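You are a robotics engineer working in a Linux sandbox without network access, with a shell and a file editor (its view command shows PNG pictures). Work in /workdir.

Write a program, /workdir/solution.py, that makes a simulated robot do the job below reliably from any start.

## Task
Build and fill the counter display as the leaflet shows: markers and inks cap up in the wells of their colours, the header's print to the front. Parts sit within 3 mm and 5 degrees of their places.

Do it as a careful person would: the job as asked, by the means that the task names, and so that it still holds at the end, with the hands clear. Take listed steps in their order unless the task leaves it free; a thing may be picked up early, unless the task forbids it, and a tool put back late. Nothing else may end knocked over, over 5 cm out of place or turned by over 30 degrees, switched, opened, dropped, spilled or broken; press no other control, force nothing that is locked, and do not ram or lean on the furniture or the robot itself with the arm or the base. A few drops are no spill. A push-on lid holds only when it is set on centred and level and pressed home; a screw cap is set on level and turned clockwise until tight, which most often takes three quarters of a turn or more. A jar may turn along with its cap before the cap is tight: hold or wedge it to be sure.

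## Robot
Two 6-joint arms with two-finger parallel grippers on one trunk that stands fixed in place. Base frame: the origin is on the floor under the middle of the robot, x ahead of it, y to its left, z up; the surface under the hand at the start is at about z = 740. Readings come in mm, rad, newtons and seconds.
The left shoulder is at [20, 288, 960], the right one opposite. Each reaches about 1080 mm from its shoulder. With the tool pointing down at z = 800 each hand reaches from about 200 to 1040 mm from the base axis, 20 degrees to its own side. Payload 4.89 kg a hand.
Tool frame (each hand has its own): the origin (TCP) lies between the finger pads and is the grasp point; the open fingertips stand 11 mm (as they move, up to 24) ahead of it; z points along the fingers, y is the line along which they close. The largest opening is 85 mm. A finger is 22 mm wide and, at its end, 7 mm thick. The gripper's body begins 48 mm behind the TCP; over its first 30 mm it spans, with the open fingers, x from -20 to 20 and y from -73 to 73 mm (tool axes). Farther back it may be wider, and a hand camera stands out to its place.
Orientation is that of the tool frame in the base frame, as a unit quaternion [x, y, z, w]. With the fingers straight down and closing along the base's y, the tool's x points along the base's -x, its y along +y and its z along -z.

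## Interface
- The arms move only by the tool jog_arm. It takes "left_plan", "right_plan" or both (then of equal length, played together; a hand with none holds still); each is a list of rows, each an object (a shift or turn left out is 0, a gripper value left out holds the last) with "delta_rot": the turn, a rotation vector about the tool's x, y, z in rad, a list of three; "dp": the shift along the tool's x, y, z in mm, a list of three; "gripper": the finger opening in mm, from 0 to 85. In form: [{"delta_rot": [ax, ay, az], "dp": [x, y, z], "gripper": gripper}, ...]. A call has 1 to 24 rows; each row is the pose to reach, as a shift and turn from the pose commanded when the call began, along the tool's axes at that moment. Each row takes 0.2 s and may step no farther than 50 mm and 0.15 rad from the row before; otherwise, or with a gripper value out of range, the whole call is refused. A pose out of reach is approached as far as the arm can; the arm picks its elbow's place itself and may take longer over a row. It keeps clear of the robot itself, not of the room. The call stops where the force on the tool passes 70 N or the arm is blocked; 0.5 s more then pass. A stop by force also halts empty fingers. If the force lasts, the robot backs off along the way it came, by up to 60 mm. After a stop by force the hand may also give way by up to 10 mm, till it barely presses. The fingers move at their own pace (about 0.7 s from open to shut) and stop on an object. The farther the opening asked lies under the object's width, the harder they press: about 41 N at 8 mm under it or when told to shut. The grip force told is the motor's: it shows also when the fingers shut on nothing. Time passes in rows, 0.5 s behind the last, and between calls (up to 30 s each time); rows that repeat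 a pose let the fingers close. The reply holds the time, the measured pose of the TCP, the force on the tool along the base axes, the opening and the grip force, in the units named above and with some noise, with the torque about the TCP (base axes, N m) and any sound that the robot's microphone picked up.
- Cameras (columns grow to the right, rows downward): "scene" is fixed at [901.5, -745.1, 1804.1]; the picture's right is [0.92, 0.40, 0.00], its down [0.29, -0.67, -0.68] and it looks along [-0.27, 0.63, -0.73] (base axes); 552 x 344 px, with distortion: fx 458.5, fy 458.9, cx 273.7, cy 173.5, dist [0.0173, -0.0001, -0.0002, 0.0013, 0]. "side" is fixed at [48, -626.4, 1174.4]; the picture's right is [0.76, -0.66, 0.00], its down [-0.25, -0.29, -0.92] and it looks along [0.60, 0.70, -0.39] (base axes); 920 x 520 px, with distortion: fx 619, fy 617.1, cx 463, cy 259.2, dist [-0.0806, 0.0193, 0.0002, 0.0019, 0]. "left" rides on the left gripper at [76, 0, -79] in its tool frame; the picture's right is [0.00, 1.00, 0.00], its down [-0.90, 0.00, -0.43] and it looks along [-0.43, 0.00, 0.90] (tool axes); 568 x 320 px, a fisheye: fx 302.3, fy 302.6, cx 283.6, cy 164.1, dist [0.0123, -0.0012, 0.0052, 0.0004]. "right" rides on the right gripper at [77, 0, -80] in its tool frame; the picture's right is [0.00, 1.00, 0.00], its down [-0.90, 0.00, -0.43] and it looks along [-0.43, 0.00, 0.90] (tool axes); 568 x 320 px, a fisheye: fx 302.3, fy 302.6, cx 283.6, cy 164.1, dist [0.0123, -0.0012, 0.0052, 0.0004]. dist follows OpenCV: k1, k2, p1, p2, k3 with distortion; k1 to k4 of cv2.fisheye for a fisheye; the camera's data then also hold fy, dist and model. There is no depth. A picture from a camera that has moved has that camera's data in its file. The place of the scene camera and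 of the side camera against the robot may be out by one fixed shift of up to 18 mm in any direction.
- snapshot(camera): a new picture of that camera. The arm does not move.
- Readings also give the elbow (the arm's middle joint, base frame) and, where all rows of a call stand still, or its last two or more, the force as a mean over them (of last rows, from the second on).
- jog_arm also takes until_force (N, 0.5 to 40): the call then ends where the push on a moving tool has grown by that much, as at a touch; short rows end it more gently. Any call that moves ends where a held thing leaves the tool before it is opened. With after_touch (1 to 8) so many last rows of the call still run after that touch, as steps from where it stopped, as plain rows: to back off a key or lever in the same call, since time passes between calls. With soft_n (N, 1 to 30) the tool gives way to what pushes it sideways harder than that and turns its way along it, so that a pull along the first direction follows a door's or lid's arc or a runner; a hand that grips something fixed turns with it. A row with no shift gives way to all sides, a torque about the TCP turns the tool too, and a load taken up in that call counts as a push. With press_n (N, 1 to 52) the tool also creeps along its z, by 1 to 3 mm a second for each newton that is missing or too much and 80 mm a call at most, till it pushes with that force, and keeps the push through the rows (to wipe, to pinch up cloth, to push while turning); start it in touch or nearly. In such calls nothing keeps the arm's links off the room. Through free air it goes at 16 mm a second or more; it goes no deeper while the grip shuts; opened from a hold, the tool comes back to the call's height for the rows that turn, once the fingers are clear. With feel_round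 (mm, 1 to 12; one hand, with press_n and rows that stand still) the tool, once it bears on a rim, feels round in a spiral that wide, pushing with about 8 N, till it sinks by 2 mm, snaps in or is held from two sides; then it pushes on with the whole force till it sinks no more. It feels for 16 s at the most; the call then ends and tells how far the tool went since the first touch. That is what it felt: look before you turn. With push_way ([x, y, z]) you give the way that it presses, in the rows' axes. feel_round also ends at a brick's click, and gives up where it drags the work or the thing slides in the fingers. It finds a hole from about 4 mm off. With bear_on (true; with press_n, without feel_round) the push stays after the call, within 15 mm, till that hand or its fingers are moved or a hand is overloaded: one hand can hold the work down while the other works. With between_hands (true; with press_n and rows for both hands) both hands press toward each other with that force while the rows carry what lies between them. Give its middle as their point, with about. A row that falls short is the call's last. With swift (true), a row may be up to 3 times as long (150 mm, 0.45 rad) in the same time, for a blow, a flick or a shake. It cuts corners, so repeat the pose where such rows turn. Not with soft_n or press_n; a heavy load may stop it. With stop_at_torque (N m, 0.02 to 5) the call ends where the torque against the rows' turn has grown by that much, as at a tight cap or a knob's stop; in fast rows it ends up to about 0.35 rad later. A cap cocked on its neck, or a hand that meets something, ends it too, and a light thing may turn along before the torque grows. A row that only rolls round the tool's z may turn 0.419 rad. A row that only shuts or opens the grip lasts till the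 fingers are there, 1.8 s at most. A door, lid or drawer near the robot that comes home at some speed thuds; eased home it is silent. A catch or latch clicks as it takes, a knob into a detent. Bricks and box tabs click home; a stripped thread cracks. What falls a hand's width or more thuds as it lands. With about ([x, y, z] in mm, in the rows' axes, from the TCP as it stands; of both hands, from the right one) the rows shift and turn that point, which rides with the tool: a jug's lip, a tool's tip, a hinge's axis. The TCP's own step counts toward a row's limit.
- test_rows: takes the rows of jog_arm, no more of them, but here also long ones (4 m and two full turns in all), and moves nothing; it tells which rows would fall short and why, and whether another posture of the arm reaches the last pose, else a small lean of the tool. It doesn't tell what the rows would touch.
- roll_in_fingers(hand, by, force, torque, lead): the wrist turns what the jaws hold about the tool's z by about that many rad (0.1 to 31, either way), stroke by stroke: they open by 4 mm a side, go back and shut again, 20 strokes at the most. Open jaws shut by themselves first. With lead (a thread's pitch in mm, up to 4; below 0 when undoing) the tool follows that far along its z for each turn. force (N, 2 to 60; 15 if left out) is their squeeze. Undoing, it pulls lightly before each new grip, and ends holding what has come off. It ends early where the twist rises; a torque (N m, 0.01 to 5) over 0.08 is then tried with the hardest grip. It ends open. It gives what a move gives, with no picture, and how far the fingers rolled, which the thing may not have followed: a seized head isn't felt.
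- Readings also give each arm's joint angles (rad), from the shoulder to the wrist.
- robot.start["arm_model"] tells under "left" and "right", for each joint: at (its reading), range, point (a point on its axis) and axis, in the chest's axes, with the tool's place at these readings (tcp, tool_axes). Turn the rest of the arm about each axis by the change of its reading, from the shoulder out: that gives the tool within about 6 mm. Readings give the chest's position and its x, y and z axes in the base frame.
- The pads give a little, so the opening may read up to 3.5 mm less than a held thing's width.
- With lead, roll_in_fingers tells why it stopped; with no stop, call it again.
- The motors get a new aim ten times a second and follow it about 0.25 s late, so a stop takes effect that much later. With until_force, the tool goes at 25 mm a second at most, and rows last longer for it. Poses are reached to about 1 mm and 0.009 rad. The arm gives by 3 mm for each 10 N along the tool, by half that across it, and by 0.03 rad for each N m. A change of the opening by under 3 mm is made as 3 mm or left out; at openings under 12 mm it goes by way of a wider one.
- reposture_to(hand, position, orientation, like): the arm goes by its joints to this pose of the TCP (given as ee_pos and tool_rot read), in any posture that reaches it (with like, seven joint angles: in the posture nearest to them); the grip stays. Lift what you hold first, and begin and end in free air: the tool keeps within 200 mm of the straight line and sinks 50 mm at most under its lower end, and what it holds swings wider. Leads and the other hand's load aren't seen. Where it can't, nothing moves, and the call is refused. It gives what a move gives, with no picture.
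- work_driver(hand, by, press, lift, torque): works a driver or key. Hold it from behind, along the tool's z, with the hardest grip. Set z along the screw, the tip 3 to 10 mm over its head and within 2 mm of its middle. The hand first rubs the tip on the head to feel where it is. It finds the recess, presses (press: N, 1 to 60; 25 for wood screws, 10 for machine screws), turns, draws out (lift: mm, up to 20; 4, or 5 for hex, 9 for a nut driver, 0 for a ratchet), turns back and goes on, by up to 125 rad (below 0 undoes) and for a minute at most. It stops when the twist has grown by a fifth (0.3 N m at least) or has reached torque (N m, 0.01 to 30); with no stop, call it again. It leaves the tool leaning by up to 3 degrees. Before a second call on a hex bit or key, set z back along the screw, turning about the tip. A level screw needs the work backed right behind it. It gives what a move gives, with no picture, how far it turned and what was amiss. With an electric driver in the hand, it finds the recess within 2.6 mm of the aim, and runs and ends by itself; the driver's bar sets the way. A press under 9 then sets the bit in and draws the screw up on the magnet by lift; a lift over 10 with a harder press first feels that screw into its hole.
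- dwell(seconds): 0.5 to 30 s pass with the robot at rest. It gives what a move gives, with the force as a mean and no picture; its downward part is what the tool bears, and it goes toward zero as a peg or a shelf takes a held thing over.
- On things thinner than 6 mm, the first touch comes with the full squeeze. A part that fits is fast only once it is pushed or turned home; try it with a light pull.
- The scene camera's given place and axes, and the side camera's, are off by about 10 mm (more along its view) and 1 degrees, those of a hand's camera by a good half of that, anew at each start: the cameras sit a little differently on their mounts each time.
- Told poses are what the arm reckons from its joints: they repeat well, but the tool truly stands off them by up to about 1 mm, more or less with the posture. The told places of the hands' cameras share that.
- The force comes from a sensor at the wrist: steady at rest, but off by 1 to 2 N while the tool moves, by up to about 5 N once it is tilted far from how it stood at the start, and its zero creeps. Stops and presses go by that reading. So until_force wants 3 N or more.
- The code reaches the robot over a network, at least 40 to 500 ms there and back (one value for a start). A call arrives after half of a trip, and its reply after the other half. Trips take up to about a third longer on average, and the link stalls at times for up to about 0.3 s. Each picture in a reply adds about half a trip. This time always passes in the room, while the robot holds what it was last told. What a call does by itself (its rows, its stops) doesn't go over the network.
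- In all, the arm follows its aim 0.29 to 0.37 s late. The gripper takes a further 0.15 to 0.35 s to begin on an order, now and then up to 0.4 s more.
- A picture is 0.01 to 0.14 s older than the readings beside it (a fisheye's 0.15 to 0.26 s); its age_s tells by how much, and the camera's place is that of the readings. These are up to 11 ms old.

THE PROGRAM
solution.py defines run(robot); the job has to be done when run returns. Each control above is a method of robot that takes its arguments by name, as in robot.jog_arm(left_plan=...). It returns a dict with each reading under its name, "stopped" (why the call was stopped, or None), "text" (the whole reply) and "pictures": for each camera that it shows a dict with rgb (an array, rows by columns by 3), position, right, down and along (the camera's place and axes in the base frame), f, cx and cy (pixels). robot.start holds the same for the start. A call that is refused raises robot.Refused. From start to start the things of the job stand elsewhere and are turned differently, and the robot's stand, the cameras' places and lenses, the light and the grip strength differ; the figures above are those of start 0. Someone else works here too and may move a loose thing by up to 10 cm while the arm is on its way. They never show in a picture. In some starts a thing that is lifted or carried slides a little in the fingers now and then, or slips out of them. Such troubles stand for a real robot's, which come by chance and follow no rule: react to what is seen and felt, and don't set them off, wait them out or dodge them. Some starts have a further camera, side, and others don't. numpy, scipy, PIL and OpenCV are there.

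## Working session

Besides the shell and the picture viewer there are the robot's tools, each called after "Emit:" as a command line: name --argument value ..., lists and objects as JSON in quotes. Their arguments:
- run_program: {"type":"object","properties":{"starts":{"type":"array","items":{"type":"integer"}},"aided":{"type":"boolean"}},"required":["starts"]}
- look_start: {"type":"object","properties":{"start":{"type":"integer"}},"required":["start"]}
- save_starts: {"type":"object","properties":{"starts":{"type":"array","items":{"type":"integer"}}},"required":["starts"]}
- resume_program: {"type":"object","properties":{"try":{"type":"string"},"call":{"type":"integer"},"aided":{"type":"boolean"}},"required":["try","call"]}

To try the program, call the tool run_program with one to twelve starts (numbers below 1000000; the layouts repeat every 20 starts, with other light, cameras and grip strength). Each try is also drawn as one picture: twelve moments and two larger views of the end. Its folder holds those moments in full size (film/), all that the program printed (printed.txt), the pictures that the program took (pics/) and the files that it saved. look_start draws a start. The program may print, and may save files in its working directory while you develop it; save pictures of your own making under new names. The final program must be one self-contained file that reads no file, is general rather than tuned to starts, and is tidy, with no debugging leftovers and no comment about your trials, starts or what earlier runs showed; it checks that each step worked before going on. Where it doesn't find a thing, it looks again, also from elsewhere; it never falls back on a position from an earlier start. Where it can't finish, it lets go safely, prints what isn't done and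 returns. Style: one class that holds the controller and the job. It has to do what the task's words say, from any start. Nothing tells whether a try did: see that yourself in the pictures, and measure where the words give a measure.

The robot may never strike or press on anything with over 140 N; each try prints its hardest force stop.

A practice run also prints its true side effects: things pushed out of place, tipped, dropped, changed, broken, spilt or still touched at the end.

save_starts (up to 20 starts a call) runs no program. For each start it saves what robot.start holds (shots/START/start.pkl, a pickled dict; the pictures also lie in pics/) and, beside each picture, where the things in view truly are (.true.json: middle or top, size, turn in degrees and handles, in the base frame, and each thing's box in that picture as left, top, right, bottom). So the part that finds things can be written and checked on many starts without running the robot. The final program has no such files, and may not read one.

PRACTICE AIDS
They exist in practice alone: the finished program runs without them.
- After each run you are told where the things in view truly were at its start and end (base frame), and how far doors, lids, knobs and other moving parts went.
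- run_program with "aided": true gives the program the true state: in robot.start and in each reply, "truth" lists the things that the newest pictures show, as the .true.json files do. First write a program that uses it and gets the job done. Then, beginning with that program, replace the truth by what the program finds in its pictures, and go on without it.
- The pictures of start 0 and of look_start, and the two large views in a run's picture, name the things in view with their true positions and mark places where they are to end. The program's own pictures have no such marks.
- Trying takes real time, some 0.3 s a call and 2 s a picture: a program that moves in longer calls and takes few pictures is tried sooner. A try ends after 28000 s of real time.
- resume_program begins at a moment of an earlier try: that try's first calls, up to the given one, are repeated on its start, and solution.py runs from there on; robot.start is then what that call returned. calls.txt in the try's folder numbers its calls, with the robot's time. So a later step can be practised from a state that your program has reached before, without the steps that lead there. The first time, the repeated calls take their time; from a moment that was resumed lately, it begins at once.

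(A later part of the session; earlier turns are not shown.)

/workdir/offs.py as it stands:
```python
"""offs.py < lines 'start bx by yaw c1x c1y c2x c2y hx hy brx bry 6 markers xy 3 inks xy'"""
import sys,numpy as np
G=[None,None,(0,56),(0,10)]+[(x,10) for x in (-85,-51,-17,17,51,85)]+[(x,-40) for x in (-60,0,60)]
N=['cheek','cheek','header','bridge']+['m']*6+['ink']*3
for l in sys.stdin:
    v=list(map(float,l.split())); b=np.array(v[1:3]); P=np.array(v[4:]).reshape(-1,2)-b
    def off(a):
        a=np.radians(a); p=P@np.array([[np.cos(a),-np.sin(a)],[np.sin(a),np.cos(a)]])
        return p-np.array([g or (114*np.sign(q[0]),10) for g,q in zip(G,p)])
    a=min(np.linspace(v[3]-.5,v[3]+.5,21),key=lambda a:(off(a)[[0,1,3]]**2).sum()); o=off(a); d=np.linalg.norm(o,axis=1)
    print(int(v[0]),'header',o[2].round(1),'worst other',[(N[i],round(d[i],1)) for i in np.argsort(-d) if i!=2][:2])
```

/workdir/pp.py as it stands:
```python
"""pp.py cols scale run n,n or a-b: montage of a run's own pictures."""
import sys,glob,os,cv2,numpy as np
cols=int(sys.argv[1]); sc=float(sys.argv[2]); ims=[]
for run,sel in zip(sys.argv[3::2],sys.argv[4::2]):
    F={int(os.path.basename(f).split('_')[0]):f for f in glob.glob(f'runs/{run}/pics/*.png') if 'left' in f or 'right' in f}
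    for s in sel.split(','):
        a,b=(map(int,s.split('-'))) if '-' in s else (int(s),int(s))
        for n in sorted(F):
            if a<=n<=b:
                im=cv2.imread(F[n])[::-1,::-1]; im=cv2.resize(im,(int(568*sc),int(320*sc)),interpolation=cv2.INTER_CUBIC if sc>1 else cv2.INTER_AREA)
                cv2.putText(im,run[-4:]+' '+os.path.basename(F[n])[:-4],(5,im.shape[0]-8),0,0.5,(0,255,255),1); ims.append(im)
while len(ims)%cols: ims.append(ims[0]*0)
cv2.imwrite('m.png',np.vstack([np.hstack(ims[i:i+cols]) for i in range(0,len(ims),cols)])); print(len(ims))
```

Emit:
run_program --starts '[3000,3001,3002,3003,3004,3005,3006,3007,3008,3009]'

```text
start 3000: the program ran to its end; ended at 919 s after 584 calls; force stops 0; side effects: none; picture: runs/036_start3000/film.png
truly, at the start (base frame, mm): white display base middle [553.0, 16.0, 752.0], turned -49.0 degrees; teal side cheek middle [620.0, 395.0, 783.0], turned -90.0 degrees; teal side cheek middle [620.0, 305.0, 783.0], turned -90.0 degrees; printed header board middle [668.0, 350.0, 844.0], turned -90.0 degrees; teal marker bridge middle [480.0, 355.0, 759.0], turned -90.0 degrees; black refill marker middle [663.0, -240.0, 811.0], turned -90.0 degrees; blue refill marker middle [608.0, -295.0, 811.0], turned -90.0 degrees; green refill marker middle [608.0, -185.0, 811.0], turned -90.0 degrees; orange refill marker middle [663.0, -295.0, 811.0], turned -90.0 degrees; red refill marker middle [663.0, -185.0, 811.0], turned -90.0 degrees; purple refill marker middle [608.0, -240.0, 811.0], turned -90.0 degrees; black ink refill middle [445.0, -343.0, 777.0], turned -97.0 degrees; blue ink refill middle [460.0, -224.0, 777.0], turned -97.0 degrees; red ink refill middle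 [452.0, -284.0, 777.0], turned -97.0 degrees; leaflet middle [863.0, 157.0, 873.0], turned -101.0 degrees; ink bottle tray middle [452.0, -284.0, 746.0], turned -97.0 degrees
truly, at the end (base frame, mm): white display base middle [553.0, 16.0, 752.0], turned -49.0 degrees; teal side cheek middle [486.0, 109.0, 785.0], turned -139.0 degrees; teal side cheek middle [634.0, -64.0, 785.0], turned -139.0 degrees; printed header board middle [594.0, 51.0, 846.0], turned -49.0 degrees; teal marker bridge middle [560.0, 23.0, 815.0], turned 131.0 degrees; black refill marker middle [504.0, 87.0, 813.0], turned -95.0 degrees; blue refill marker middle [526.0, 61.0, 813.0], turned -79.0 degrees; green refill marker middle [548.0, 36.0, 813.0], turned -170.0 degrees; orange refill marker middle [570.0, 10.0, 813.0], turned -125.0 degrees; red refill marker middle [592.0, -15.0, 813.0], turned -139.0 degrees; purple refill marker middle [615.0, -41.0, 813.0], turned -124.0 degrees; black ink refill middle [484.0, 37.0, 779.0], turned -52.0 degrees; blue ink refill middle [523.0, -9.0, 779.0], turned -46.0 degrees; red ink refill middle [561.0, -54.0, 779.0], turned -56.0 degrees; ink bottle tray middle [452.0, -284.0, 746.0], turned -97.0 degrees
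The display is built and filled.

start 3001: the program ran to its end; ended at 908 s after 629 calls; force stops 0; side effects: none; picture: runs/036_start3001/film.png
truly, at the start (base frame, mm): white display base middle [459.0, -69.0, 752.0], turned 91.0 degrees; teal side cheek middle [570.0, 295.0, 783.0], turned -90.0 degrees; teal side cheek middle [570.0, 205.0, 783.0], turned -90.0 degrees; printed header board middle [618.0, 250.0, 844.0], turned -90.0 degrees; teal marker bridge middle [430.0, 255.0, 759.0], turned -90.0 degrees; black refill marker middle [613.0, -340.0, 811.0], turned -90.0 degrees; blue refill marker middle [558.0, -395.0, 811.0], turned -90.0 degrees; green refill marker middle [558.0, -285.0, 811.0], turned -90.0 degrees; orange refill marker middle [613.0, -395.0, 811.0], turned -90.0 degrees; red refill marker middle [613.0, -285.0, 811.0], turned -90.0 degrees; purple refill marker middle [558.0, -340.0, 811.0], turned -90.0 degrees; black ink refill middle [466.0, -386.0, 777.0], turned -63.0 degrees; blue ink refill middle [412.0, -278.0, 777.0], turned -63.0 degrees; red ink refill middle [439.0, -332.0, 777.0], turned -63.0 degrees; ink bottle tray middle [439.0, -332.0, 746.0], turned -63.0 degrees; leaflet middle [771.0, -175.0, 873.0], turned -82.0 degrees
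truly, at the end (base frame, mm): white display base middle [459.0, -69.0, 752.0], turned 91.0 degrees; teal side cheek middle [451.0, -184.0, 785.0], turned -179.0 degrees; teal side cheek middle [446.0, 44.0, 785.0], turned -179.0 degrees; printed header board middle [404.0, -71.0, 846.0], turned 91.0 degrees; teal marker bridge middle [448.0, -69.0, 815.0], turned -89.0 degrees; black refill marker middle [450.0, -155.0, 813.0], turned -29.0 degrees; blue refill marker middle [449.0, -121.0, 813.0], turned 41.0 degrees; green refill marker middle [448.0, -87.0, 813.0], turned -58.0 degrees; orange refill marker middle [448.0, -52.0, 813.0], turned 1.0 degrees; red refill marker middle [447.0, -18.0, 813.0], turned -14.0 degrees; purple refill marker middle [446.0, 15.0, 813.0], turned -14.0 degrees; black ink refill middle [499.0, -129.0, 779.0], turned 142.0 degrees; blue ink refill middle [498.0, -69.0, 779.0], turned 118.0 degrees; red ink refill middle [497.0, -9.0, 779.0], turned 123.0 degrees; ink bottle tray middle [439.0, -332.0, 746.0], turned -63.0 degrees
The display is built and filled.

start 3002: the program ran to its end; ended at 1044 s after 596 calls; force stops 0; side effects: none; picture: runs/036_start3002/film.png
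truly, at the start (base frame, mm): white display base middle [526.0, -80.0, 752.0], turned 127.0 degrees; teal side cheek middle [620.0, 295.0, 783.0], turned -90.0 degrees; teal side cheek middle [620.0, 205.0, 783.0], turned -90.0 degrees; printed header board middle [668.0, 250.0, 844.0], turned -90.0 degrees; teal marker bridge middle [480.0, 255.0, 759.0], turned -90.0 degrees; black refill marker middle [663.0, -340.0, 811.0], turned -90.0 degrees; blue refill marker middle [608.0, -395.0, 811.0], turned -90.0 degrees; green refill marker middle [608.0, -285.0, 811.0], turned -90.0 degrees; orange refill marker middle [663.0, -395.0, 811.0], turned -90.0 degrees; red refill marker middle [663.0, -285.0, 811.0], turned -90.0 degrees; purple refill marker middle [608.0, -340.0, 811.0], turned -90.0 degrees; black ink refill middle [495.0, -457.0, 777.0], turned -87.0 degrees; blue ink refill middle [490.0, -337.0, 777.0], turned -87.0 degrees; red ink refill middle [493.0, -397.0, 777.0], turned -87.0 degrees; ink bottle tray middle [493.0, -397.0, 746.0], turned -87.0 degrees; leaflet middle [873.0, 15.0, 873.0], turned -94.0 degrees
truly, at the end (base frame, mm): white display base middle [526.0, -81.0, 752.0], turned 127.0 degrees; teal side cheek middle [587.0, -177.0, 785.0], turned -143.0 degrees; teal side cheek middle [448.0, 4.0, 785.0], turned -143.0 degrees; printed header board middle [482.0, -114.0, 846.0], turned 127.0 degrees; teal marker bridge middle [517.0, -87.0, 815.0], turned -53.0 degrees; black refill marker middle [568.0, -155.0, 813.0], turned -38.0 degrees; blue refill marker middle [547.0, -128.0, 813.0], turned -83.0 degrees; green refill marker middle [527.0, -99.0, 813.0], turned -172.0 degrees; orange refill marker middle [507.0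, -73.0, 813.0], turned -112.0 degrees; red refill marker middle [485.0, -46.0, 813.0], turned -128.0 degrees; purple refill marker middle [465.0, -18.0, 813.0], turned -128.0 degrees; black ink refill middle [593.0, -105.0, 779.0], turned 176.0 degrees; blue ink refill middle [556.0, -57.0, 779.0], turned 135.0 degrees; red ink refill middle [520.0, -9.0, 779.0], turned 150.0 degrees; ink bottle tray middle [493.0, -397.0, 746.0], turned -87.0 degrees
The display is built and filled.

start 3003: the program ran to its end; ended at 861 s after 630 calls; force stops 0; side effects: none; picture: runs/036_start3003/film.png
truly, at the start (base frame, mm): white display base middle [588.0, -49.0, 752.0], turned -167.0 degrees; teal side cheek middle [670.0, 245.0, 783.0], turned -90.0 degrees; teal side cheek middle [670.0, 155.0, 783.0], turned -90.0 degrees; printed header board middle [718.0, 200.0, 844.0], turned -90.0 degrees; teal marker bridge middle [530.0, 205.0, 759.0], turned -90.0 degrees; black refill marker middle [713.0, -390.0, 811.0], turned -90.0 degrees; blue refill marker middle [658.0, -445.0, 811.0], turned -90.0 degrees; green refill marker middle [658.0, -335.0, 811.0], turned -90.0 degrees; orange refill marker middle [713.0, -445.0, 811.0], turned -90.0 degrees; red refill marker middle [713.0, -335.0, 811.0], turned -90.0 degrees; purple refill marker middle [658.0, -390.0, 811.0], turned -90.0 degrees; black ink refill middle [578.0, -380.0, 777.0], turned -53.0 degrees; blue ink refill middle [506.0, -284.0, 777.0], turned -53.0 degrees; red ink refill middle [542.0, -332.0, 777.0], turned -53.0 degrees; ink bottle tray middle [542.0, -332.0, 746.0], turned -53.0 degrees
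truly, at the end (base frame, mm): white display base middle [589.0, -50.0, 752.0], turned -167.0 degrees; teal side cheek middle [702.0, -35.0, 785.0], turned -77.0 degrees; teal side cheek middle [480.0, -85.0, 785.0], turned -77.0 degrees; printed header board middle [628.0, -97.0, 858.0], turned -167.0 degrees; teal marker bridge middle [591.0, -60.0, 815.0], turned 13.0 degrees; black refill marker middle [673.0, -42.0, 813.0], turned -17.0 degrees; blue refill marker middle [641.0, -49.0, 813.0], turned -18.0 degrees; green refill marker middle [607.0, -56.0, 813.0], turned -17.0 degrees; orange refill marker middle [575.0, -64.0, 813.0], turned -47.0 degrees; red refill marker middle [541.0, -72.0, 813.0], turned -51.0 degrees; purple refill marker middle [507.0, -79.0, 813.0], turned -47.0 degrees; black ink refill middle [638.0, 2.0, 779.0], turned -115.0 degrees; blue ink refill middle [580.0, -12.0, 779.0], turned -131.0 degrees; red ink refill middle [521.0, -25.0, 779.0], turned -126.0 degrees; ink bottle tray middle [542.0, -332.0, 746.0], turned -53.0 degrees
The display is built and filled.

start 3004: the program ran to its end; ended at 1067 s after 620 calls; force stops 0; side effects: none; picture: runs/036_start3004/film.png
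truly, at the start (base frame, mm): white display base middle [429.0, -118.0, 752.0], turned 8.0 degrees; teal side cheek middle [470.0, 245.0, 783.0], turned -90.0 degrees; teal side cheek middle [470.0, 155.0, 783.0], turned -90.0 degrees; printed header board middle [518.0, 200.0, 844.0], turned -90.0 degrees; teal marker bridge middle [330.0, 205.0, 759.0], turned -90.0 degrees; black refill marker middle [513.0, -390.0, 811.0], turned -90.0 degrees; blue refill marker middle [458.0, -445.0, 811.0], turned -90.0 degrees; green refill marker middle [458.0, -335.0, 811.0], turned -90.0 degrees; orange refill marker middle [513.0, -445.0, 811.0], turned -90.0 degrees; red refill marker middle [513.0, -335.0, 811.0], turned -90.0 degrees; purple refill marker middle [458.0, -390.0, 811.0], turned -90.0 degrees; black ink refill middle [352.0, -450.0, 777.0], turned -97.0 degrees; blue ink refill middle [367.0, -331.0, 777.0], turned -97.0 degrees; red ink refill middle [359.0, -391.0, 777.0], turned -97.0 degrees; ink bottle tray middle [359.0, -391.0, 746.0], turned -97.0 degrees; leaflet middle [759.0, -150.0, 873.0], turned -96.0 degrees
truly, at the end (base frame, mm): white display base middle [429.0, -119.0, 752.0], turned 8.0 degrees; teal side cheek middle [315.0, -124.0, 785.0], turned -82.0 degrees; teal side cheek middle [541.0, -93.0, 785.0], turned -82.0 degrees; printed header board middle [422.0, -64.0, 846.0], turned 8.0 degrees; teal marker bridge middle [428.0, -109.0, 815.0], turned 8.0 degrees; black refill marker middle [344.0, -121.0, 813.0], turned -22.0 degrees; blue refill marker middle [377.0, -115.0, 813.0], turned -23.0 degrees; green refill marker middle [411.0, -112.0, 813.0], turned -23.0 degrees; orange refill marker middle [444.0, -107.0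, 813.0], turned -52.0 degrees; red refill marker middle [478.0, -103.0, 813.0], turned -68.0 degrees; purple refill marker middle [511.0, -98.0, 813.0], turned -51.0 degrees; black ink refill middle [376.0, -167.0, 779.0], turned 75.0 degrees; blue ink refill middle [435.0, -159.0, 779.0], turned 25.0 degrees; red ink refill middle [494.0, -151.0, 779.0], turned 55.0 degrees; ink bottle tray middle [359.0, -391.0, 746.0], turned -97.0 degrees
The display is built and filled.

start 3005: the program ran to its end; ended at 775 s after 580 calls; force stops 0; side effects: none; picture: runs/036_start3005/film.png
truly, at the start (base frame, mm): white display base middle [505.0, -39.0, 752.0], turned 17.0 degrees; teal side cheek middle [620.0, 295.0, 783.0], turned -90.0 degrees; teal side cheek middle [620.0, 205.0, 783.0], turned -90.0 degrees; printed header board middle [668.0, 250.0, 844.0], turned -90.0 degrees; teal marker bridge middle [480.0, 255.0, 759.0], turned -90.0 degrees; black refill marker middle [662.0, -340.0, 811.0], turned -90.0 degrees; blue refill marker middle [607.0, -395.0, 811.0], turned -90.0 degrees; green refill marker middle [607.0, -285.0, 811.0], turned -90.0 degrees; orange refill marker middle [662.0, -395.0, 811.0], turned -90.0 degrees; red refill marker middle [662.0, -285.0, 811.0], turned -90.0 degrees; purple refill marker middle [607.0, -340.0, 811.0], turned -90.0 degrees; black ink refill middle [535.0, -392.0, 777.0], turned -93.0 degrees; blue ink refill middle [541.0, -272.0, 777.0], turned -93.0 degrees; red ink refill middle [538.0, -332.0, 777.0], turned -93.0 degrees; ink bottle tray middle [538.0, -332.0, 746.0], turned -93.0 degrees; leaflet middle [909.0, -12.0, 873.0], turned -86.0 degrees
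truly, at the end (base frame, mm): white display base middle [505.0, -39.0, 752.0], turned 17.0 degrees; teal side cheek middle [393.0, -63.0, 785.0], turned -73.0 degrees; teal side cheek middle [611.0, 3.0, 785.0], turned -73.0 degrees; printed header board middle [489.0, 14.0, 846.0], turned 17.0 degrees; teal marker bridge middle [502.0, -30.0, 815.0], turned 17.0 degrees; black refill marker middle [421.0, -54.0, 813.0], turned -13.0 degrees; blue refill marker middle [453.0, -45.0, 813.0], turned -14.0 degrees; green refill marker middle [486.0, -35.0, 813.0], turned -13.0 degrees; orange refill marker middle [518.0, -24.0, 813.0], turned -46.0 degrees; red refill marker middle [550.0, -16.0, 813.0], turned -58.0 degrees; purple refill marker middle [584.0, -5.0, 813.0], turned -58.0 degrees; black ink refill middle [459.0, -94.0, 779.0], turned 13.0 degrees; blue ink refill middle [516.0, -77.0, 779.0], turned 18.0 degrees; red ink refill middle [574.0, -59.0, 779.0], turned 19.0 degrees; ink bottle tray middle [538.0, -332.0, 746.0], turned -93.0 degrees
The display is built and filled.

start 3006: the program ran to its end; ended at 995 s after 638 calls; force stops 0; side effects: none; picture: runs/036_start3006/film.png
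truly, at the start (base frame, mm): white display base middle [434.0, -28.0, 752.0], turned -6.0 degrees; teal side cheek middle [520.0, 345.0, 783.0], turned -90.0 degrees; teal side cheek middle [520.0, 255.0, 783.0], turned -90.0 degrees; printed header board middle [568.0, 300.0, 844.0], turned -90.0 degrees; teal marker bridge middle [380.0, 305.0, 759.0], turned -90.0 degrees; black refill marker middle [563.0, -290.0, 811.0], turned -90.0 degrees; blue refill marker middle [508.0, -345.0, 811.0], turned -90.0 degrees; green refill marker middle [508.0, -235.0, 811.0], turned -90.0 degrees; orange refill marker middle [563.0, -345.0, 811.0], turned -90.0 degrees; red refill marker middle [563.0, -235.0, 811.0], turned -90.0 degrees; purple refill marker middle [508.0, -290.0, 811.0], turned -90.0 degrees; black ink refill middle [329.0, -382.0, 777.0], turned -85.0 degrees; blue ink refill middle [319.0, -262.0, 777.0], turned -85.0 degrees; red ink refill middle [324.0, -322.0, 777.0], turned -85.0 degrees; leaflet middle [750.0, -101.0, 873.0], turned -84.0 degrees
truly, at the end (base frame, mm): white display base middle [435.0, -28.0, 752.0], turned -6.0 degrees; teal side cheek middle [549.0, -31.0, 785.0], turned -96.0 degrees; teal side cheek middle [322.0, -5.0, 785.0], turned -96.0 degrees; printed header board middle [440.0, 27.0, 846.0], turned -6.0 degrees; teal marker bridge middle [435.0, -18.0, 815.0], turned 173.0 degrees; black refill marker middle [351.0, -8.0, 813.0], turned -7.0 degrees; blue refill marker middle [385.0, -13.0, 813.0], turned -36.0 degrees; green refill marker middle [419.0, -16.0, 813.0], turned -127.0 degrees; orange refill marker middle [452.0, -19.0, 813.0], turned -82.0 degrees; red refill marker middle [485.0, -23.0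, 813.0], turned -82.0 degrees; purple refill marker middle [519.0, -28.0, 813.0], turned -81.0 degrees; black ink refill middle [370.0, -60.0, 779.0], turned 73.0 degrees; blue ink refill middle [429.0, -67.0, 779.0], turned 28.0 degrees; red ink refill middle [490.0, -74.0, 779.0], turned 52.0 degrees; ink bottle tray middle [324.0, -322.0, 746.0], turned -85.0 degrees
The display is built and filled.

start 3007: the program ran to its end; ended at 887 s after 564 calls; force stops 0; side effects: none; picture: runs/036_start3007/film.png
truly, at the start (base frame, mm): white display base middle [508.0, -111.0, 752.0], turned -162.0 degrees; teal side cheek middle [620.0, 295.0, 783.0], turned -90.0 degrees; teal side cheek middle [620.0, 205.0, 783.0], turned -90.0 degrees; printed header board middle [668.0, 250.0, 844.0], turned -90.0 degrees; teal marker bridge middle [480.0, 255.0, 759.0], turned -90.0 degrees; black refill marker middle [663.0, -340.0, 811.0], turned -90.0 degrees; blue refill marker middle [608.0, -395.0, 811.0], turned -90.0 degrees; green refill marker middle [608.0, -285.0, 811.0], turned -90.0 degrees; orange refill marker middle [663.0, -395.0, 811.0], turned -90.0 degrees; red refill marker middle [663.0, -285.0, 811.0], turned -90.0 degrees; purple refill marker middle [608.0, -340.0, 811.0], turned -90.0 degrees; black ink refill middle [449.0, -401.0, 777.0], turned -98.0 degrees; blue ink refill middle [465.0, -282.0, 777.0], turned -98.0 degrees; red ink refill middle [457.0, -341.0, 777.0], turned -98.0 degrees; ink bottle tray middle [457.0, -341.0, 746.0], turned -98.0 degrees; leaflet middle [819.0, -157.0, 873.0], turned -87.0 degrees
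truly, at the end (base frame, mm): white display base middle [508.0, -111.0, 752.0], turned -162.0 degrees; teal side cheek middle [619.0, -85.0, 785.0], turned -72.0 degrees; teal side cheek middle [403.0, -156.0, 785.0], turned -72.0 degrees; printed header board middle [526.0, -166.0, 846.0], turned -162.0 degrees; teal marker bridge middle [511.0, -120.0, 815.0], turned 18.0 degrees; black refill marker middle [591.0, -95.0, 813.0], turned -27.0 degrees; blue refill marker middle [559.0, -104.0, 813.0], turned -27.0 degrees; green refill marker middle [526.0, -115.0, 813.0], turned -27.0 degrees; orange refill marker middle [494.0, -126.0, 813.0], turned -56.0 degrees; red refill marker middle [462.0, -137.0, 813.0], turned -72.0 degrees; purple refill marker middle [430.0, -148.0, 813.0], turned -72.0 degrees; black ink refill middle [552.0, -54.0, 779.0], turned -165.0 degrees; blue ink refill middle [496.0, -73.0, 779.0], turned -159.0 degrees; red ink refill middle [439.0, -91.0, 779.0], turned -159.0 degrees; ink bottle tray middle [457.0, -341.0, 746.0], turned -98.0 degrees
The display is built and filled.

start 3008: the program ran to its end; ended at 1095 s after 630 calls; force stops 0; side effects: none; picture: runs/036_start3008/film.png
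truly, at the start (base frame, mm): white display base middle [516.0, 21.0, 752.0], turned 86.0 degrees; teal side cheek middle [620.0, 345.0, 783.0], turned -90.0 degrees; teal side cheek middle [620.0, 255.0, 783.0], turned -90.0 degrees; printed header board middle [668.0, 300.0, 844.0], turned -90.0 degrees; teal marker bridge middle [480.0, 305.0, 759.0], turned -90.0 degrees; black refill marker middle [662.0, -290.0, 811.0], turned -90.0 degrees; blue refill marker middle [607.0, -345.0, 811.0], turned -90.0 degrees; green refill marker middle [607.0, -235.0, 811.0], turned -90.0 degrees; orange refill marker middle [662.0, -345.0, 811.0], turned -90.0 degrees; red refill marker middle [662.0, -235.0, 811.0], turned -90.0 degrees; purple refill marker middle [607.0, -290.0, 811.0], turned -90.0 degrees; black ink refill middle [522.0, -316.0, 777.0], turned -94.0 degrees; blue ink refill middle [530.0, -197.0, 777.0], turned -94.0 degrees; red ink refill middle [526.0, -256.0, 777.0], turned -94.0 degrees; ink bottle tray middle [526.0, -256.0, 746.0], turned -94.0 degrees
truly, at the end (base frame, mm): white display base middle [516.0, 21.0, 752.0], turned 86.0 degrees; teal side cheek middle [498.0, -92.0, 785.0], turned 176.0 degrees; teal side cheek middle [515.0, 135.0, 785.0], turned 176.0 degrees; printed header board middle [461.0, 25.0, 846.0], turned 86.0 degrees; teal marker bridge middle [506.0, 22.0, 815.0], turned 86.0 degrees; black refill marker middle [499.0, -64.0, 813.0], turned -109.0 degrees; blue refill marker middle [502.0, -29.0, 813.0], turned 26.0 degrees; green refill marker middle [505.0, 4.0, 813.0], turned -65.0 degrees; orange refill marker middle [508.0, 39.0, 813.0], turned -19.0 degrees; red refill marker middle [509.0, 73.0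, 813.0], turned -20.0 degrees; purple refill marker middle [512.0, 106.0, 813.0], turned -20.0 degrees; black ink refill middle [551.0, -43.0, 779.0], turned 82.0 degrees; blue ink refill middle [556.0, 18.0, 779.0], turned 87.0 degrees; red ink refill middle [561.0, 77.0, 779.0], turned 77.0 degrees; ink bottle tray middle [526.0, -256.0, 746.0], turned -94.0 degrees
The display is built and filled.

start 3009: the program ran to its end; ended at 1074 s after 680 calls; force stops 0; side effects: none; picture: runs/036_start3009/film.png
truly, at the start (base frame, mm): white display base middle [425.0, 29.0, 752.0], turned 75.0 degrees; teal side cheek middle [520.0, 395.0, 783.0], turned -90.0 degrees; teal side cheek middle [520.0, 305.0, 783.0], turned -90.0 degrees; printed header board middle [568.0, 350.0, 844.0], turned -90.0 degrees; teal marker bridge middle [380.0, 355.0, 759.0], turned -90.0 degrees; black refill marker middle [563.0, -240.0, 811.0], turned -90.0 degrees; blue refill marker middle [508.0, -295.0, 811.0], turned -90.0 degrees; green refill marker middle [508.0, -185.0, 811.0], turned -90.0 degrees; orange refill marker middle [563.0, -295.0, 811.0], turned -90.0 degrees; red refill marker middle [563.0, -185.0, 811.0], turned -90.0 degrees; purple refill marker middle [508.0, -240.0, 811.0], turned -90.0 degrees; black ink refill middle [407.0, -324.0, 777.0], turned -67.0 degrees; blue ink refill middle [361.0, -214.0, 777.0], turned -67.0 degrees; red ink refill middle [384.0, -269.0, 777.0], turned -67.0 degrees; leaflet middle [767.0, -38.0, 873.0], turned -92.0 degrees; ink bottle tray middle [384.0, -269.0, 746.0], turned -67.0 degrees
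truly, at the end (base frame, mm): white display base middle [425.0, 29.0, 752.0], turned 75.0 degrees; teal side cheek middle [444.0, 142.0, 785.0], turned 165.0 degrees; teal side cheek middle [385.0, -78.0, 785.0], turned 165.0 degrees; printed header board middle [371.0, 43.0, 846.0], turned 75.0 degrees; teal marker bridge middle [415.0, 31.0, 815.0], turned 75.0 degrees; black refill marker middle [393.0, -50.0, 813.0], turned -105.0 degrees; blue refill marker middle [402.0, -18.0, 813.0], turned 14.0 degrees; green refill marker middle [410.0, 15.0, 813.0], turned -68.0 degrees; orange refill marker middle [419.0, 48.0, 813.0], turned -31.0 degrees; red refill marker middle [428.0, 82.0, 813.0], turned -43.0 degrees; purple refill marker middle [437.0, 114.0, 813.0], turned -30.0 degrees; black ink refill middle [447.0, -39.0, 779.0], turned 129.0 degrees; blue ink refill middle [463.0, 19.0, 779.0], turned 83.0 degrees; red ink refill middle [478.0, 77.0, 779.0], turned 93.0 degrees; ink bottle tray middle [384.0, -269.0, 746.0], turned -67.0 degrees
The display is built and filled.
```

```bash
cd /workdir; md5sum solution.py; python offs.py <<'EOF' | sed 's/np.float64//g'
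3000 553 16 -49 486 109 634 -64 594 51 560 23 504 87 526 61 548 36 570 10 592 -15 615 -41 484 37 523 -9 561 -54
3001 459 -69 91 451 -184 446 44 404 -71 448 -69 450 -155 449 -121 448 -87 448 -52 447 -18 446 15 499 -129 498 -69 497 -9
3002 526 -81 127 587 -177 448 4 482 -114 517 -87 568 -155 547 -128 527 -99 507 -73 485 -46 465 -18 593 -105 556 -57 520 -9
3003 589 -50 -167 702 -35 480 -85 628 -97 591 -60 673 -42 641 -49 607 -56 575 -64 541 -72 507 -79 638 2 580 -12 521 -25
3004 429 -119 8 315 -124 541 -93 422 -64 428 -109 344 -121 377 -115 411 -112 444 -107 478 -103 511 -98 376 -167 435 -159 494 -151
3005 505 -39 17 393 -63 611 3 489 14 502 -30 421 -54 453 -45 486 -35 518 -24 550 -16 584 -5 459 -94 516 -77 574 -59
3006 435 -28 -6 549 -31 322 -5 440 27 435 -18 351 -8 385 -13 419 -16 452 -19 485 -23 519 -28 370 -60 429 -67 490 -74
3007 508 -111 -162 619 -85 403 -156 526 -166 511 -120 591 -95 559 -104 526 -115 494 -126 462 -137 430 -148 552 -54 496 -73 439 -91
3008 516 21 86 498 -92 515 135 461 25 506 22 499 -64 502 -29 505 4 508 39 509 73 512 106 551 -43 556 18 561 77
3009 425 29 75 444 142 385 -78 371 43 415 31 393 -50 402 -18 410 15 419 48 428 82 437 114 447 -39 463 19 478 77
EOF
ls runs/036_start3003/pics/*.png | sed 's/.*\///; s/.png//; s/_left/L/; s/_right/R/' | sort -n | tail -22 | tr '\n' ' '; echo; tail -75 runs/036_start3003/calls.txt | awk '{printf "%s:%s:%s ", $1,int($2),substr($4,1,1)}'; python pp.py 4 0.7 036_start3003 615-700
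```

```text
2764404b43e8fb2cee699c898a8817b7  solution.py
3000 header [ 0.1 -2.1] worst other [('m', (2.2)), ('ink', (1.7))]
3001 header [-0.8 -1. ] worst other [('ink', (1.6)), ('m', (1.6))]
3002 header [ 0.6 -1. ] worst other [('m', (2.1)), ('m', (2.1))]
3003 header [-27.7  -1.6] worst other [('m', (1.5)), ('m', (1.4))]
3004 header [ 0.5 -0.6] worst other [('ink', (1.0)), ('m', (1.0))]
3005 header [ 0.  -0.6] worst other [('m', (1.6)), ('ink', (0.9))]
3006 header [-1.3 -0.8] worst other [('m', (2.0)), ('ink', (1.6))]
3007 header [0.1 1.9] worst other [('m', (1.4)), ('m', (1.3))]
3008 header [-0.1 -0.9] worst other [('ink', (1.2)), ('m', (1.2))]
3009 header [-0.5 -0.2] worst other [('m', (1.3)), ('ink', (1.2))]
592R 594R 606L 611L 614L 619L 630R 631L 632R 639L 640R 647L 648R 657L 658R 663L 664R 666L 667R 672L 674L 675R 
556:747:s 557:748:j 558:749:j 559:754:j 560:755:j 561:755:s 562:756:j 563:759:j 564:759:s 565:761:j 566:762:j 567:764:j 568:764:s 569:764:t 570:764:t 571:766:j 572:769:j 573:769:t 574:769:t 575:774:j 576:775:j 577:776:j 578:777:j 579:777:s 580:777:s 581:777:s 582:779:j 583:780:j 584:781:j 585:782:j 586:787:j 587:790:j 588:790:s 589:790:s 590:792:j 591:793:j 592:794:j 593:795:j 594:797:j 595:799:j 596:799:s 597:799:s 598:801:j 599:802:j 600:803:j 601:804:j 602:806:j 603:824:j 604:826:j 605:826:s 606:826:s 607:828:j 608:829:j 609:830:j 610:834:j 611:834:s 612:834:s 613:837:j 614:837:s 615:837:s 616:839:j 617:842:j 618:844:j 619:845:j 620:845:s 621:847:j 622:847:s 623:847:s 624:849:j 625:850:t 626:851:j 627:855:j 628:855:t 629:857:j 630:860:j 20
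```

View /workdir/m.png

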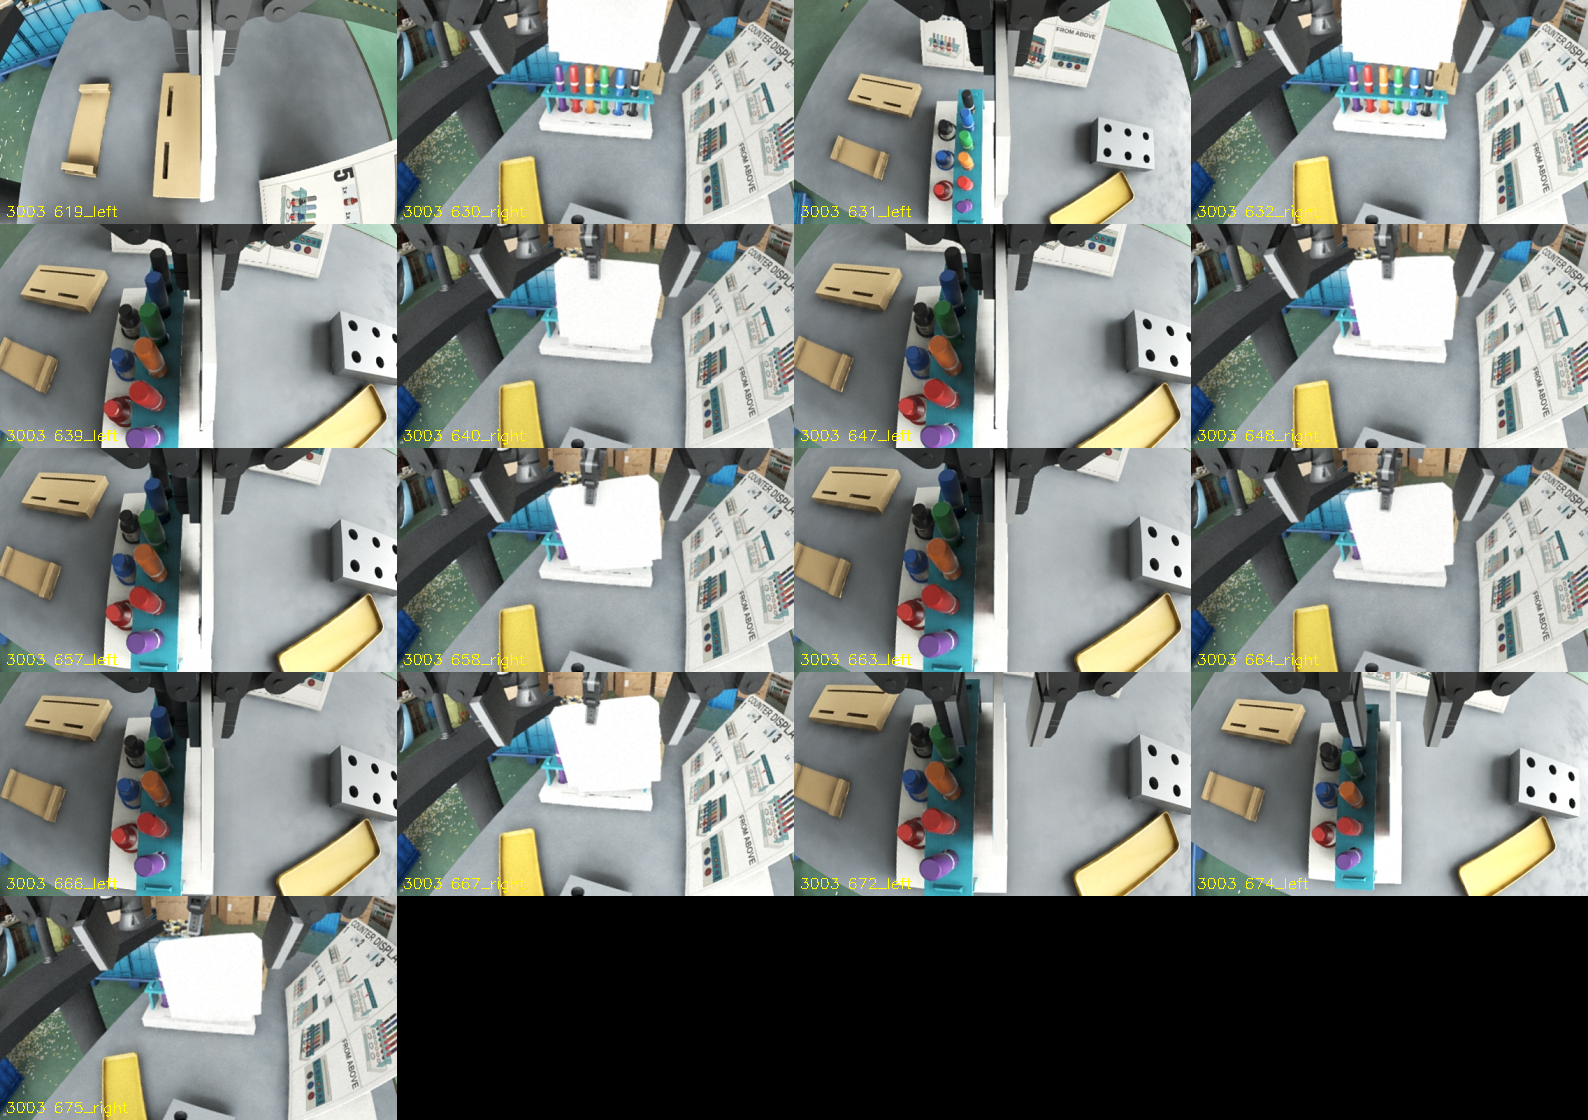

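```bash
cd /workdir && md5sum solution.py && wc -l src/*.py && cat mk.sh && cat src/a_head.py
```

```text
2764404b43e8fb2cee699c898a8817b7  solution.py
  281 src/a_head.py
  422 src/b_vision.py
  156 src/c_motion.py
  630 src/d_job.py
  160 src/e_debug.py
 1649 total
#!/bin/sh
cd /workdir
cat src/a_head.py src/b_vision.py src/c_motion.py src/d_job.py > final.py
cat final.py src/e_debug.py > dev.py
if [ "$1" = final ]; then cp final.py solution.py; else cp dev.py solution.py; fi
python -m pyflakes final.py 2>/dev/null; python -c "import dev"
"""Builds and fills the marker counter display.

The leaflet's order is: two cheeks, the bridge, six markers, three inks, the header.
Every part has a small solid model. Parts are found by their colours in the hand cameras'
pictures, and their poses are then fitted to the edges seen there. A held part and the base
are fitted in the same picture before the part is lowered until it touches.
Lengths are in mm and angles in degrees, but for rotation vectors.
"""
from itertools import groupby, product, repeat
from types import SimpleNamespace as Record

import cv2
import numpy as np
from scipy.optimize import least_squares
from scipy.spatial import ConvexHull
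from scipy.spatial.transform import Rotation

SIDE = dict(left=1, right=-1)
OTHER = dict(left="right", right="left")
UP = np.array([0.0, 0.0, 1.0])
DOWN = np.diag([-1.0, 1.0, -1.0, 1.0])
TABLE_Z = 740.0
SAFE_Z = TABLE_Z + 300

# The display, in the frame of its base; its front is toward -y.
BASE_TOP = 24.0
WELL_FLOOR = 6.0
BRIDGE_SEAT = 72.0
MARKER_WELLS = dict(black=-85, blue=-51, green=-17, orange=17, red=51, purple=85)
INK_WELLS = dict(black=-60, blue=0, red=60)

# Sideways shifts with which a part is tried in an opening.
OFFSETS = ((0, 0, 0), (1.7, 0, 0), (-1.7, 0, 0), (0, 1.7, 0), (0, -1.7, 0), (3.2, 0, 0), (-3.2, 0, 0))

# Weights of red, green, blue and of the least of them, whose sum is higher inside a thing of that colour.
CONTRAST = dict(
    white=(0, 0, 0, 1), black=(-0.34, -0.33, -0.33, 0), teal=(-1, 0.5, 0.5, 0),
    red=(1, -0.5, -0.5, 0), green=(-0.5, 1, -0.5, 0), blue=(-0.8, -0.2, 1, 0),
    orange=(0.8, 0.2, -1, 0), purple=(0.4, -1, 0.6, 0))
# Middle and half width of each colour's hue.
HUES = dict(teal=(187, 13), red=(1, 12), green=(138, 16), blue=(214, 14),
            orange=(27, 10), purple=(279, 24))


# ---------------------------------------------------------------- poses

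def frame(position=(0, 0, 0), yaw=0.0, pitch=0.0, roll=0.0):
    """The 4 x 4 pose at a position, turned about z, then x (roll), then y (pitch)."""
    pose = np.eye(4)
    pose[:3, :3] = Rotation.from_euler("ZXY", [yaw, roll, pitch], degrees=True).as_matrix()
    pose[:3, 3] = position
    return pose


def twist(step):
    """The pose given by a shift and a rotation vector (rad)."""
    pose = np.eye(4)
    pose[:3, :3] = Rotation.from_rotvec(step[3:]).as_matrix()
    pose[:3, 3] = step[:3]
    return pose


def untwist(pose):
    return np.r_[pose[:3, 3], Rotation.from_matrix(pose[:3, :3]).as_rotvec()]


def inverse(pose):
    back = np.eye(4)
    back[:3, :3] = pose[:3, :3].T
    back[:3, 3] = -pose[:3, :3].T @ pose[:3, 3]
    return back


def apply(pose, points):
    return np.asarray(points, float) @ pose[:3, :3].T + pose[:3, 3]


def raised(pose, rise):
    pose = pose.copy()
    pose[2, 3] += rise
    return pose


def at_height(pose, height):
    return raised(pose, height - pose[2, 3])


def unit(vectors):
    return vectors / (np.linalg.norm(vectors, axis=-1, keepdims=True) + 1e-12)


def angle(a, b):
    return np.degrees(np.arccos(np.clip(unit(a) @ unit(b), -1, 1)))


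def wrap(degrees):
    return (degrees + 180) % 360 - 180


def yaw_of(pose, axis=0):
    """The direction of one of a pose's axes, as seen from above."""
    return np.degrees(np.arctan2(pose[1, axis], pose[0, axis]))


def spun(part, pose, direction):
    """A round part's pose, turned about its axis until its y lies along a direction."""
    x, y = direction @ pose[:3, :2]
    return pose @ frame(yaw=np.degrees(np.arctan2(-x, y))) if part.round else pose


def girth(part, pose, heading):
    """How wide a part in some pose is, level and square to a heading."""
    return np.ptp(apply(pose, part.skin) @ frame(yaw=heading)[:3, 1])


def spread(shift, turn):
    """Standard deviations of a pose: three shifts and three turns."""
    return np.r_[shift, np.radians(turn)]


# ---------------------------------------------------------------- models

def outline(half_x, half_y=None):
    """Corners of a rectangle, or of a circle if only a radius is given."""
    if half_y is None:
        turns = np.linspace(0, 2 * np.pi, 24, endpoint=False)
        return 1.006 * half_x * np.c_[np.cos(turns), np.sin(turns)]
    return np.array([(1, 1), (-1, 1), (-1, -1), (1, -1)]) * [half_x, half_y]


def solid(colour, *sections, at=(0, 0)):
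    """A convex solid through level sections (z, radius) or (z, half x, half y)."""
    return hull_of(colour, np.vstack([np.c_[outline(*size) + at, np.full(len(outline(*size)), z)]
                                      for z, *size in sections]))


def hull_of(colour, corners):
    hull = ConvexHull(corners)
    middle = (corners.min(0) + corners.max(0)) / 2
    return Record(colour=colour, corners=corners, facets=corners[hull.simplices], middle=middle,
                  planes=np.unique(hull.equations.round(5), axis=0),
                  radius=np.linalg.norm(corners - middle, axis=1).max())


def mark(colour, place, *size, hole=False):
    """A printed patch of a colour, or a hole in that colour, on the face z = 0 of place."""
    flat = outline(*size)
    return Record(colour=colour, hole=hole, facing=place[:3, 2],
                  corners=apply(place, np.c_[flat, np.zeros(len(flat))]))


def distance(piece, points):
    """How far points lie outside a solid (a lower bound); below zero inside it."""
    return (points @ piece.planes[:, :3].T + piece.planes[:, 3]).max(-1)


def skin(solids):
    """The corners of solids, and points some 8 mm apart along their edges."""
    facets = np.vstack([piece.facets for piece in solids])
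    points = np.linspace(facets, np.roll(facets, 1, axis=1), 24).reshape(-1, 3)
    sparse = points[np.unique(points // 8, axis=0, return_index=True)[1]]
    return np.vstack([sparse] + [piece.corners for piece in solids])


def probes(solids, colour):
    """Points inside the solids of a colour, in a shell around all solids, and inside the other solids."""
    corners = np.vstack([piece.corners for piece in solids])
    cloud = np.random.default_rng(0).uniform(corners.min(0) - 9, corners.max(0) + 9, (4000, 3))
    gaps = np.array([distance(piece, cloud) for piece in solids])
    inside = gaps[[piece.colour == colour for piece in solids]].min(0)
    return cloud[inside < -1][:64], cloud[abs(gaps.min(0) - 7) < 2][:64], cloud[(gaps.min(0) < -1) & (inside > 1)][:16]


def hand_model(opening):
    """The gripper's body, the wrist, the camera and then the fingers, in the tool frame."""
    tip = 24 - 13 * (opening / 85) ** 2.5
    solids = [solid(None, (-78, 20, 48), (-48, 20, 48)),
              solid(None, (-142, 44), (-78, 44)),
              solid(None, (-290, 60), (-142, 52)),
              solid(None, (-115, 28, 24), (-70, 28, 24), at=(70, 0))]
    pad = [(11.5, y, tip + z) for y, z in ((0, 0), (7.5, 0), (0, -38), (11, -38))]
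    link = [(12, 0, tip - 36), (12, 13, tip - 36), (20, 31, tip - 47), (20, 31, -66), (20, 0, -66)]
    for side, profile in product((-1, 1), (pad, link)):
        solids.append(hull_of(None, np.array([(x * k, side * (opening / 2 + y), z)
                                              for (x, y, z), k in product(profile, (-1, 1))])))
    return solids


def base_model():
    marks = [mark("white", frame((0, 0, BASE_TOP)), 130, 70)]
    marks += [mark(c, frame((x, 10, BASE_TOP)), 14.4) for c, x in MARKER_WELLS.items()]
    marks += [mark(c, frame((x, -40, BASE_TOP)), 20.4) for c, x in INK_WELLS.items()]
    marks += [mark("white", frame((x, 10, BASE_TOP)), 3.25, 25.3, hole=True) for x in (-114, 114)]
    marks += [mark("white", frame((0, 56, BASE_TOP)), 80.4, 2.3, hole=True)]
    return Record(solids=[solid("white", (0, 130, 70), (BASE_TOP, 130, 70))], marks=marks,
                  pose=None, hidden=0)


def part_model(name, colour, solids, goal, marks=(), coloured=None, **facts):
    """A part, with its origin in the middle of its foot and its goal in the base's frame.

    hand: the hand on whose side it is laid out; rest: its foot's height over the table there;
    holder: half sizes and height of what it stands in; lying: its poses when it has fallen over;
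    spins: the turns about its z that leave it the same; rims: its heights over its seat where it
    enters an opening; grip: height, yaws and favoured pitch of the tool on it; width, opening: of
    that grip.
    """
    return Record(name=name, colour=colour, solids=solids, marks=marks, goal=goal, skin=skin(solids),
                  coloured=coloured or solids, probes=probes(coloured or solids, colour),
                  axis=int(np.ptp(skin(solids), axis=0).argmax()), round=len(facts["spins"]) > 2,
                  pose=None, seen=None, home=None, hidden=0, flat=True, placed=False, **facts)


def cheek_model(name, x):
    solids = [solid("teal", (0, 23.8, 1.8), (3, 25, 3), (66, 25, 3)),
              solid("teal", (66, 14, 3), (73.6, 14, 3), (78, 12, 1.5))]
    return part_model(name, "teal", solids, frame((x, 10, WELL_FLOOR), 90), kind="cheek",
                      hand="left", rest=4, holder=(52, 22, 22),
                      lying=[frame((0, 0, 3), 90, roll=90), frame((0, 0, 25), pitch=90)],
                      spins=(0, 180), rims=(18,), grip=(56, (90,), -10), width=50, opening=64)


def bridge_model():
    marks = [mark("teal", frame((x, 0, 6)), 10, hole=True) for x in MARKER_WELLS.values()]
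    marks += [mark("teal", frame((x, 0, 6)), 3.7, 14.7, hole=True) for x in (-114, 114)]
    solids = [solid("teal", (0, 128, 24), (6, 128, 24))]
    return part_model("bridge", "teal", solids, frame((0, 10, BRIDGE_SEAT)), marks, kind="bridge",
                      hand="left", rest=16, holder=(90, 30, 14), lying=[],
                      spins=(0, 180), rims=(12,), grip=(12, (0,), 0), width=48, opening=64)


def marker_model(colour, x):
    solids = [solid(colour, (0, 8.1), (3, 9.1), (91.3, 9.1)),
              solid("white", (91.3, 9.1), (97.3, 9.1)),
              solid(colour, (97.3, 9.3), (130, 8.7), (134.7, 7.4))]
    return part_model(f"{colour} marker", colour, solids, frame((x, 10, WELL_FLOOR)), kind="marker",
                      hand="right", rest=4, holder=(35, 35, 36), lying=[frame((0, 0, 9.2), pitch=90)],
                      spins=range(0, 360, 15), rims=(18, 72), grip=(116, (0,), 0), width=18.6, opening=34)


def ink_model(colour, x):
    solids = [solid(colour, (0, 14.2), (3, 15), (20.4, 15)),
              solid("white", (20.4, 15.2), (42.3, 15.2)),
              solid(colour, (42.3, 15), (45.4, 15), (52.4, 8.9)),
              solid(colour, (52.4, 8.9), (66, 8.9))]
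    return part_model(f"{colour} ink", colour, solids, frame((x, -40, WELL_FLOOR)), kind="ink",
                      hand="right", rest=4, holder=(40, 40, 12), lying=[frame((0, 0, 15), pitch=90)],
                      spins=range(0, 360, 5), rims=(18,), grip=(52, (0,), -15), width=30, opening=46)


def header_model():
    marks = [mark("teal", frame((0, -2, 174.5), roll=90), 85.2, 19.9)]
    marks += [mark(colour, frame(((i - 2.5) * 31.5, -2, 144.6), roll=90), 15.75, 6.6)
              for i, colour in enumerate(MARKER_WELLS)]
    solids = [solid("white", (0, 78, 1), (3, 80, 2), (18, 80, 2)),
              solid("white", (18, 100, 2), (167.5, 100, 2), (194.5, 91.6, 2), (200, 84.4, 2))]
    banner = [solid("teal", (154.6, 85, 2), (194.4, 85, 2))]
    return part_model("header", "teal", solids, frame((0, 56, WELL_FLOOR)), marks, banner, kind="header",
                      hand="left", rest=4, holder=(95, 27, 22), lying=[],
                      spins=(0,), rims=(18,), grip=(182, (0, 180), 0), width=4, opening=34)


class DisplayBuilder:
    """Sees, plans and moves. A step that goes wrong raises RuntimeError and is tried again."""

    def __init__(self, robot):
        self.robot = robot
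        self.state = robot.start
        self.base = base_model()
        self.parts = [cheek_model("first cheek", -114), cheek_model("second cheek", 114), bridge_model(),
                      *(marker_model(*well) for well in MARKER_WELLS.items()),
                      *(ink_model(*well) for well in INK_WELLS.items()), header_model()]
        self.camera = {hand: inverse(self.tool(hand)) @ self.told_pose(robot.start["pictures"][hand])
                       for hand in SIDE}
        self.mount = {hand: np.eye(4) for hand in SIDE}
        self.tint = {}
        self.wide_views = []
        self.shunned = []
        self.leaflet = None
        self.load = None
```

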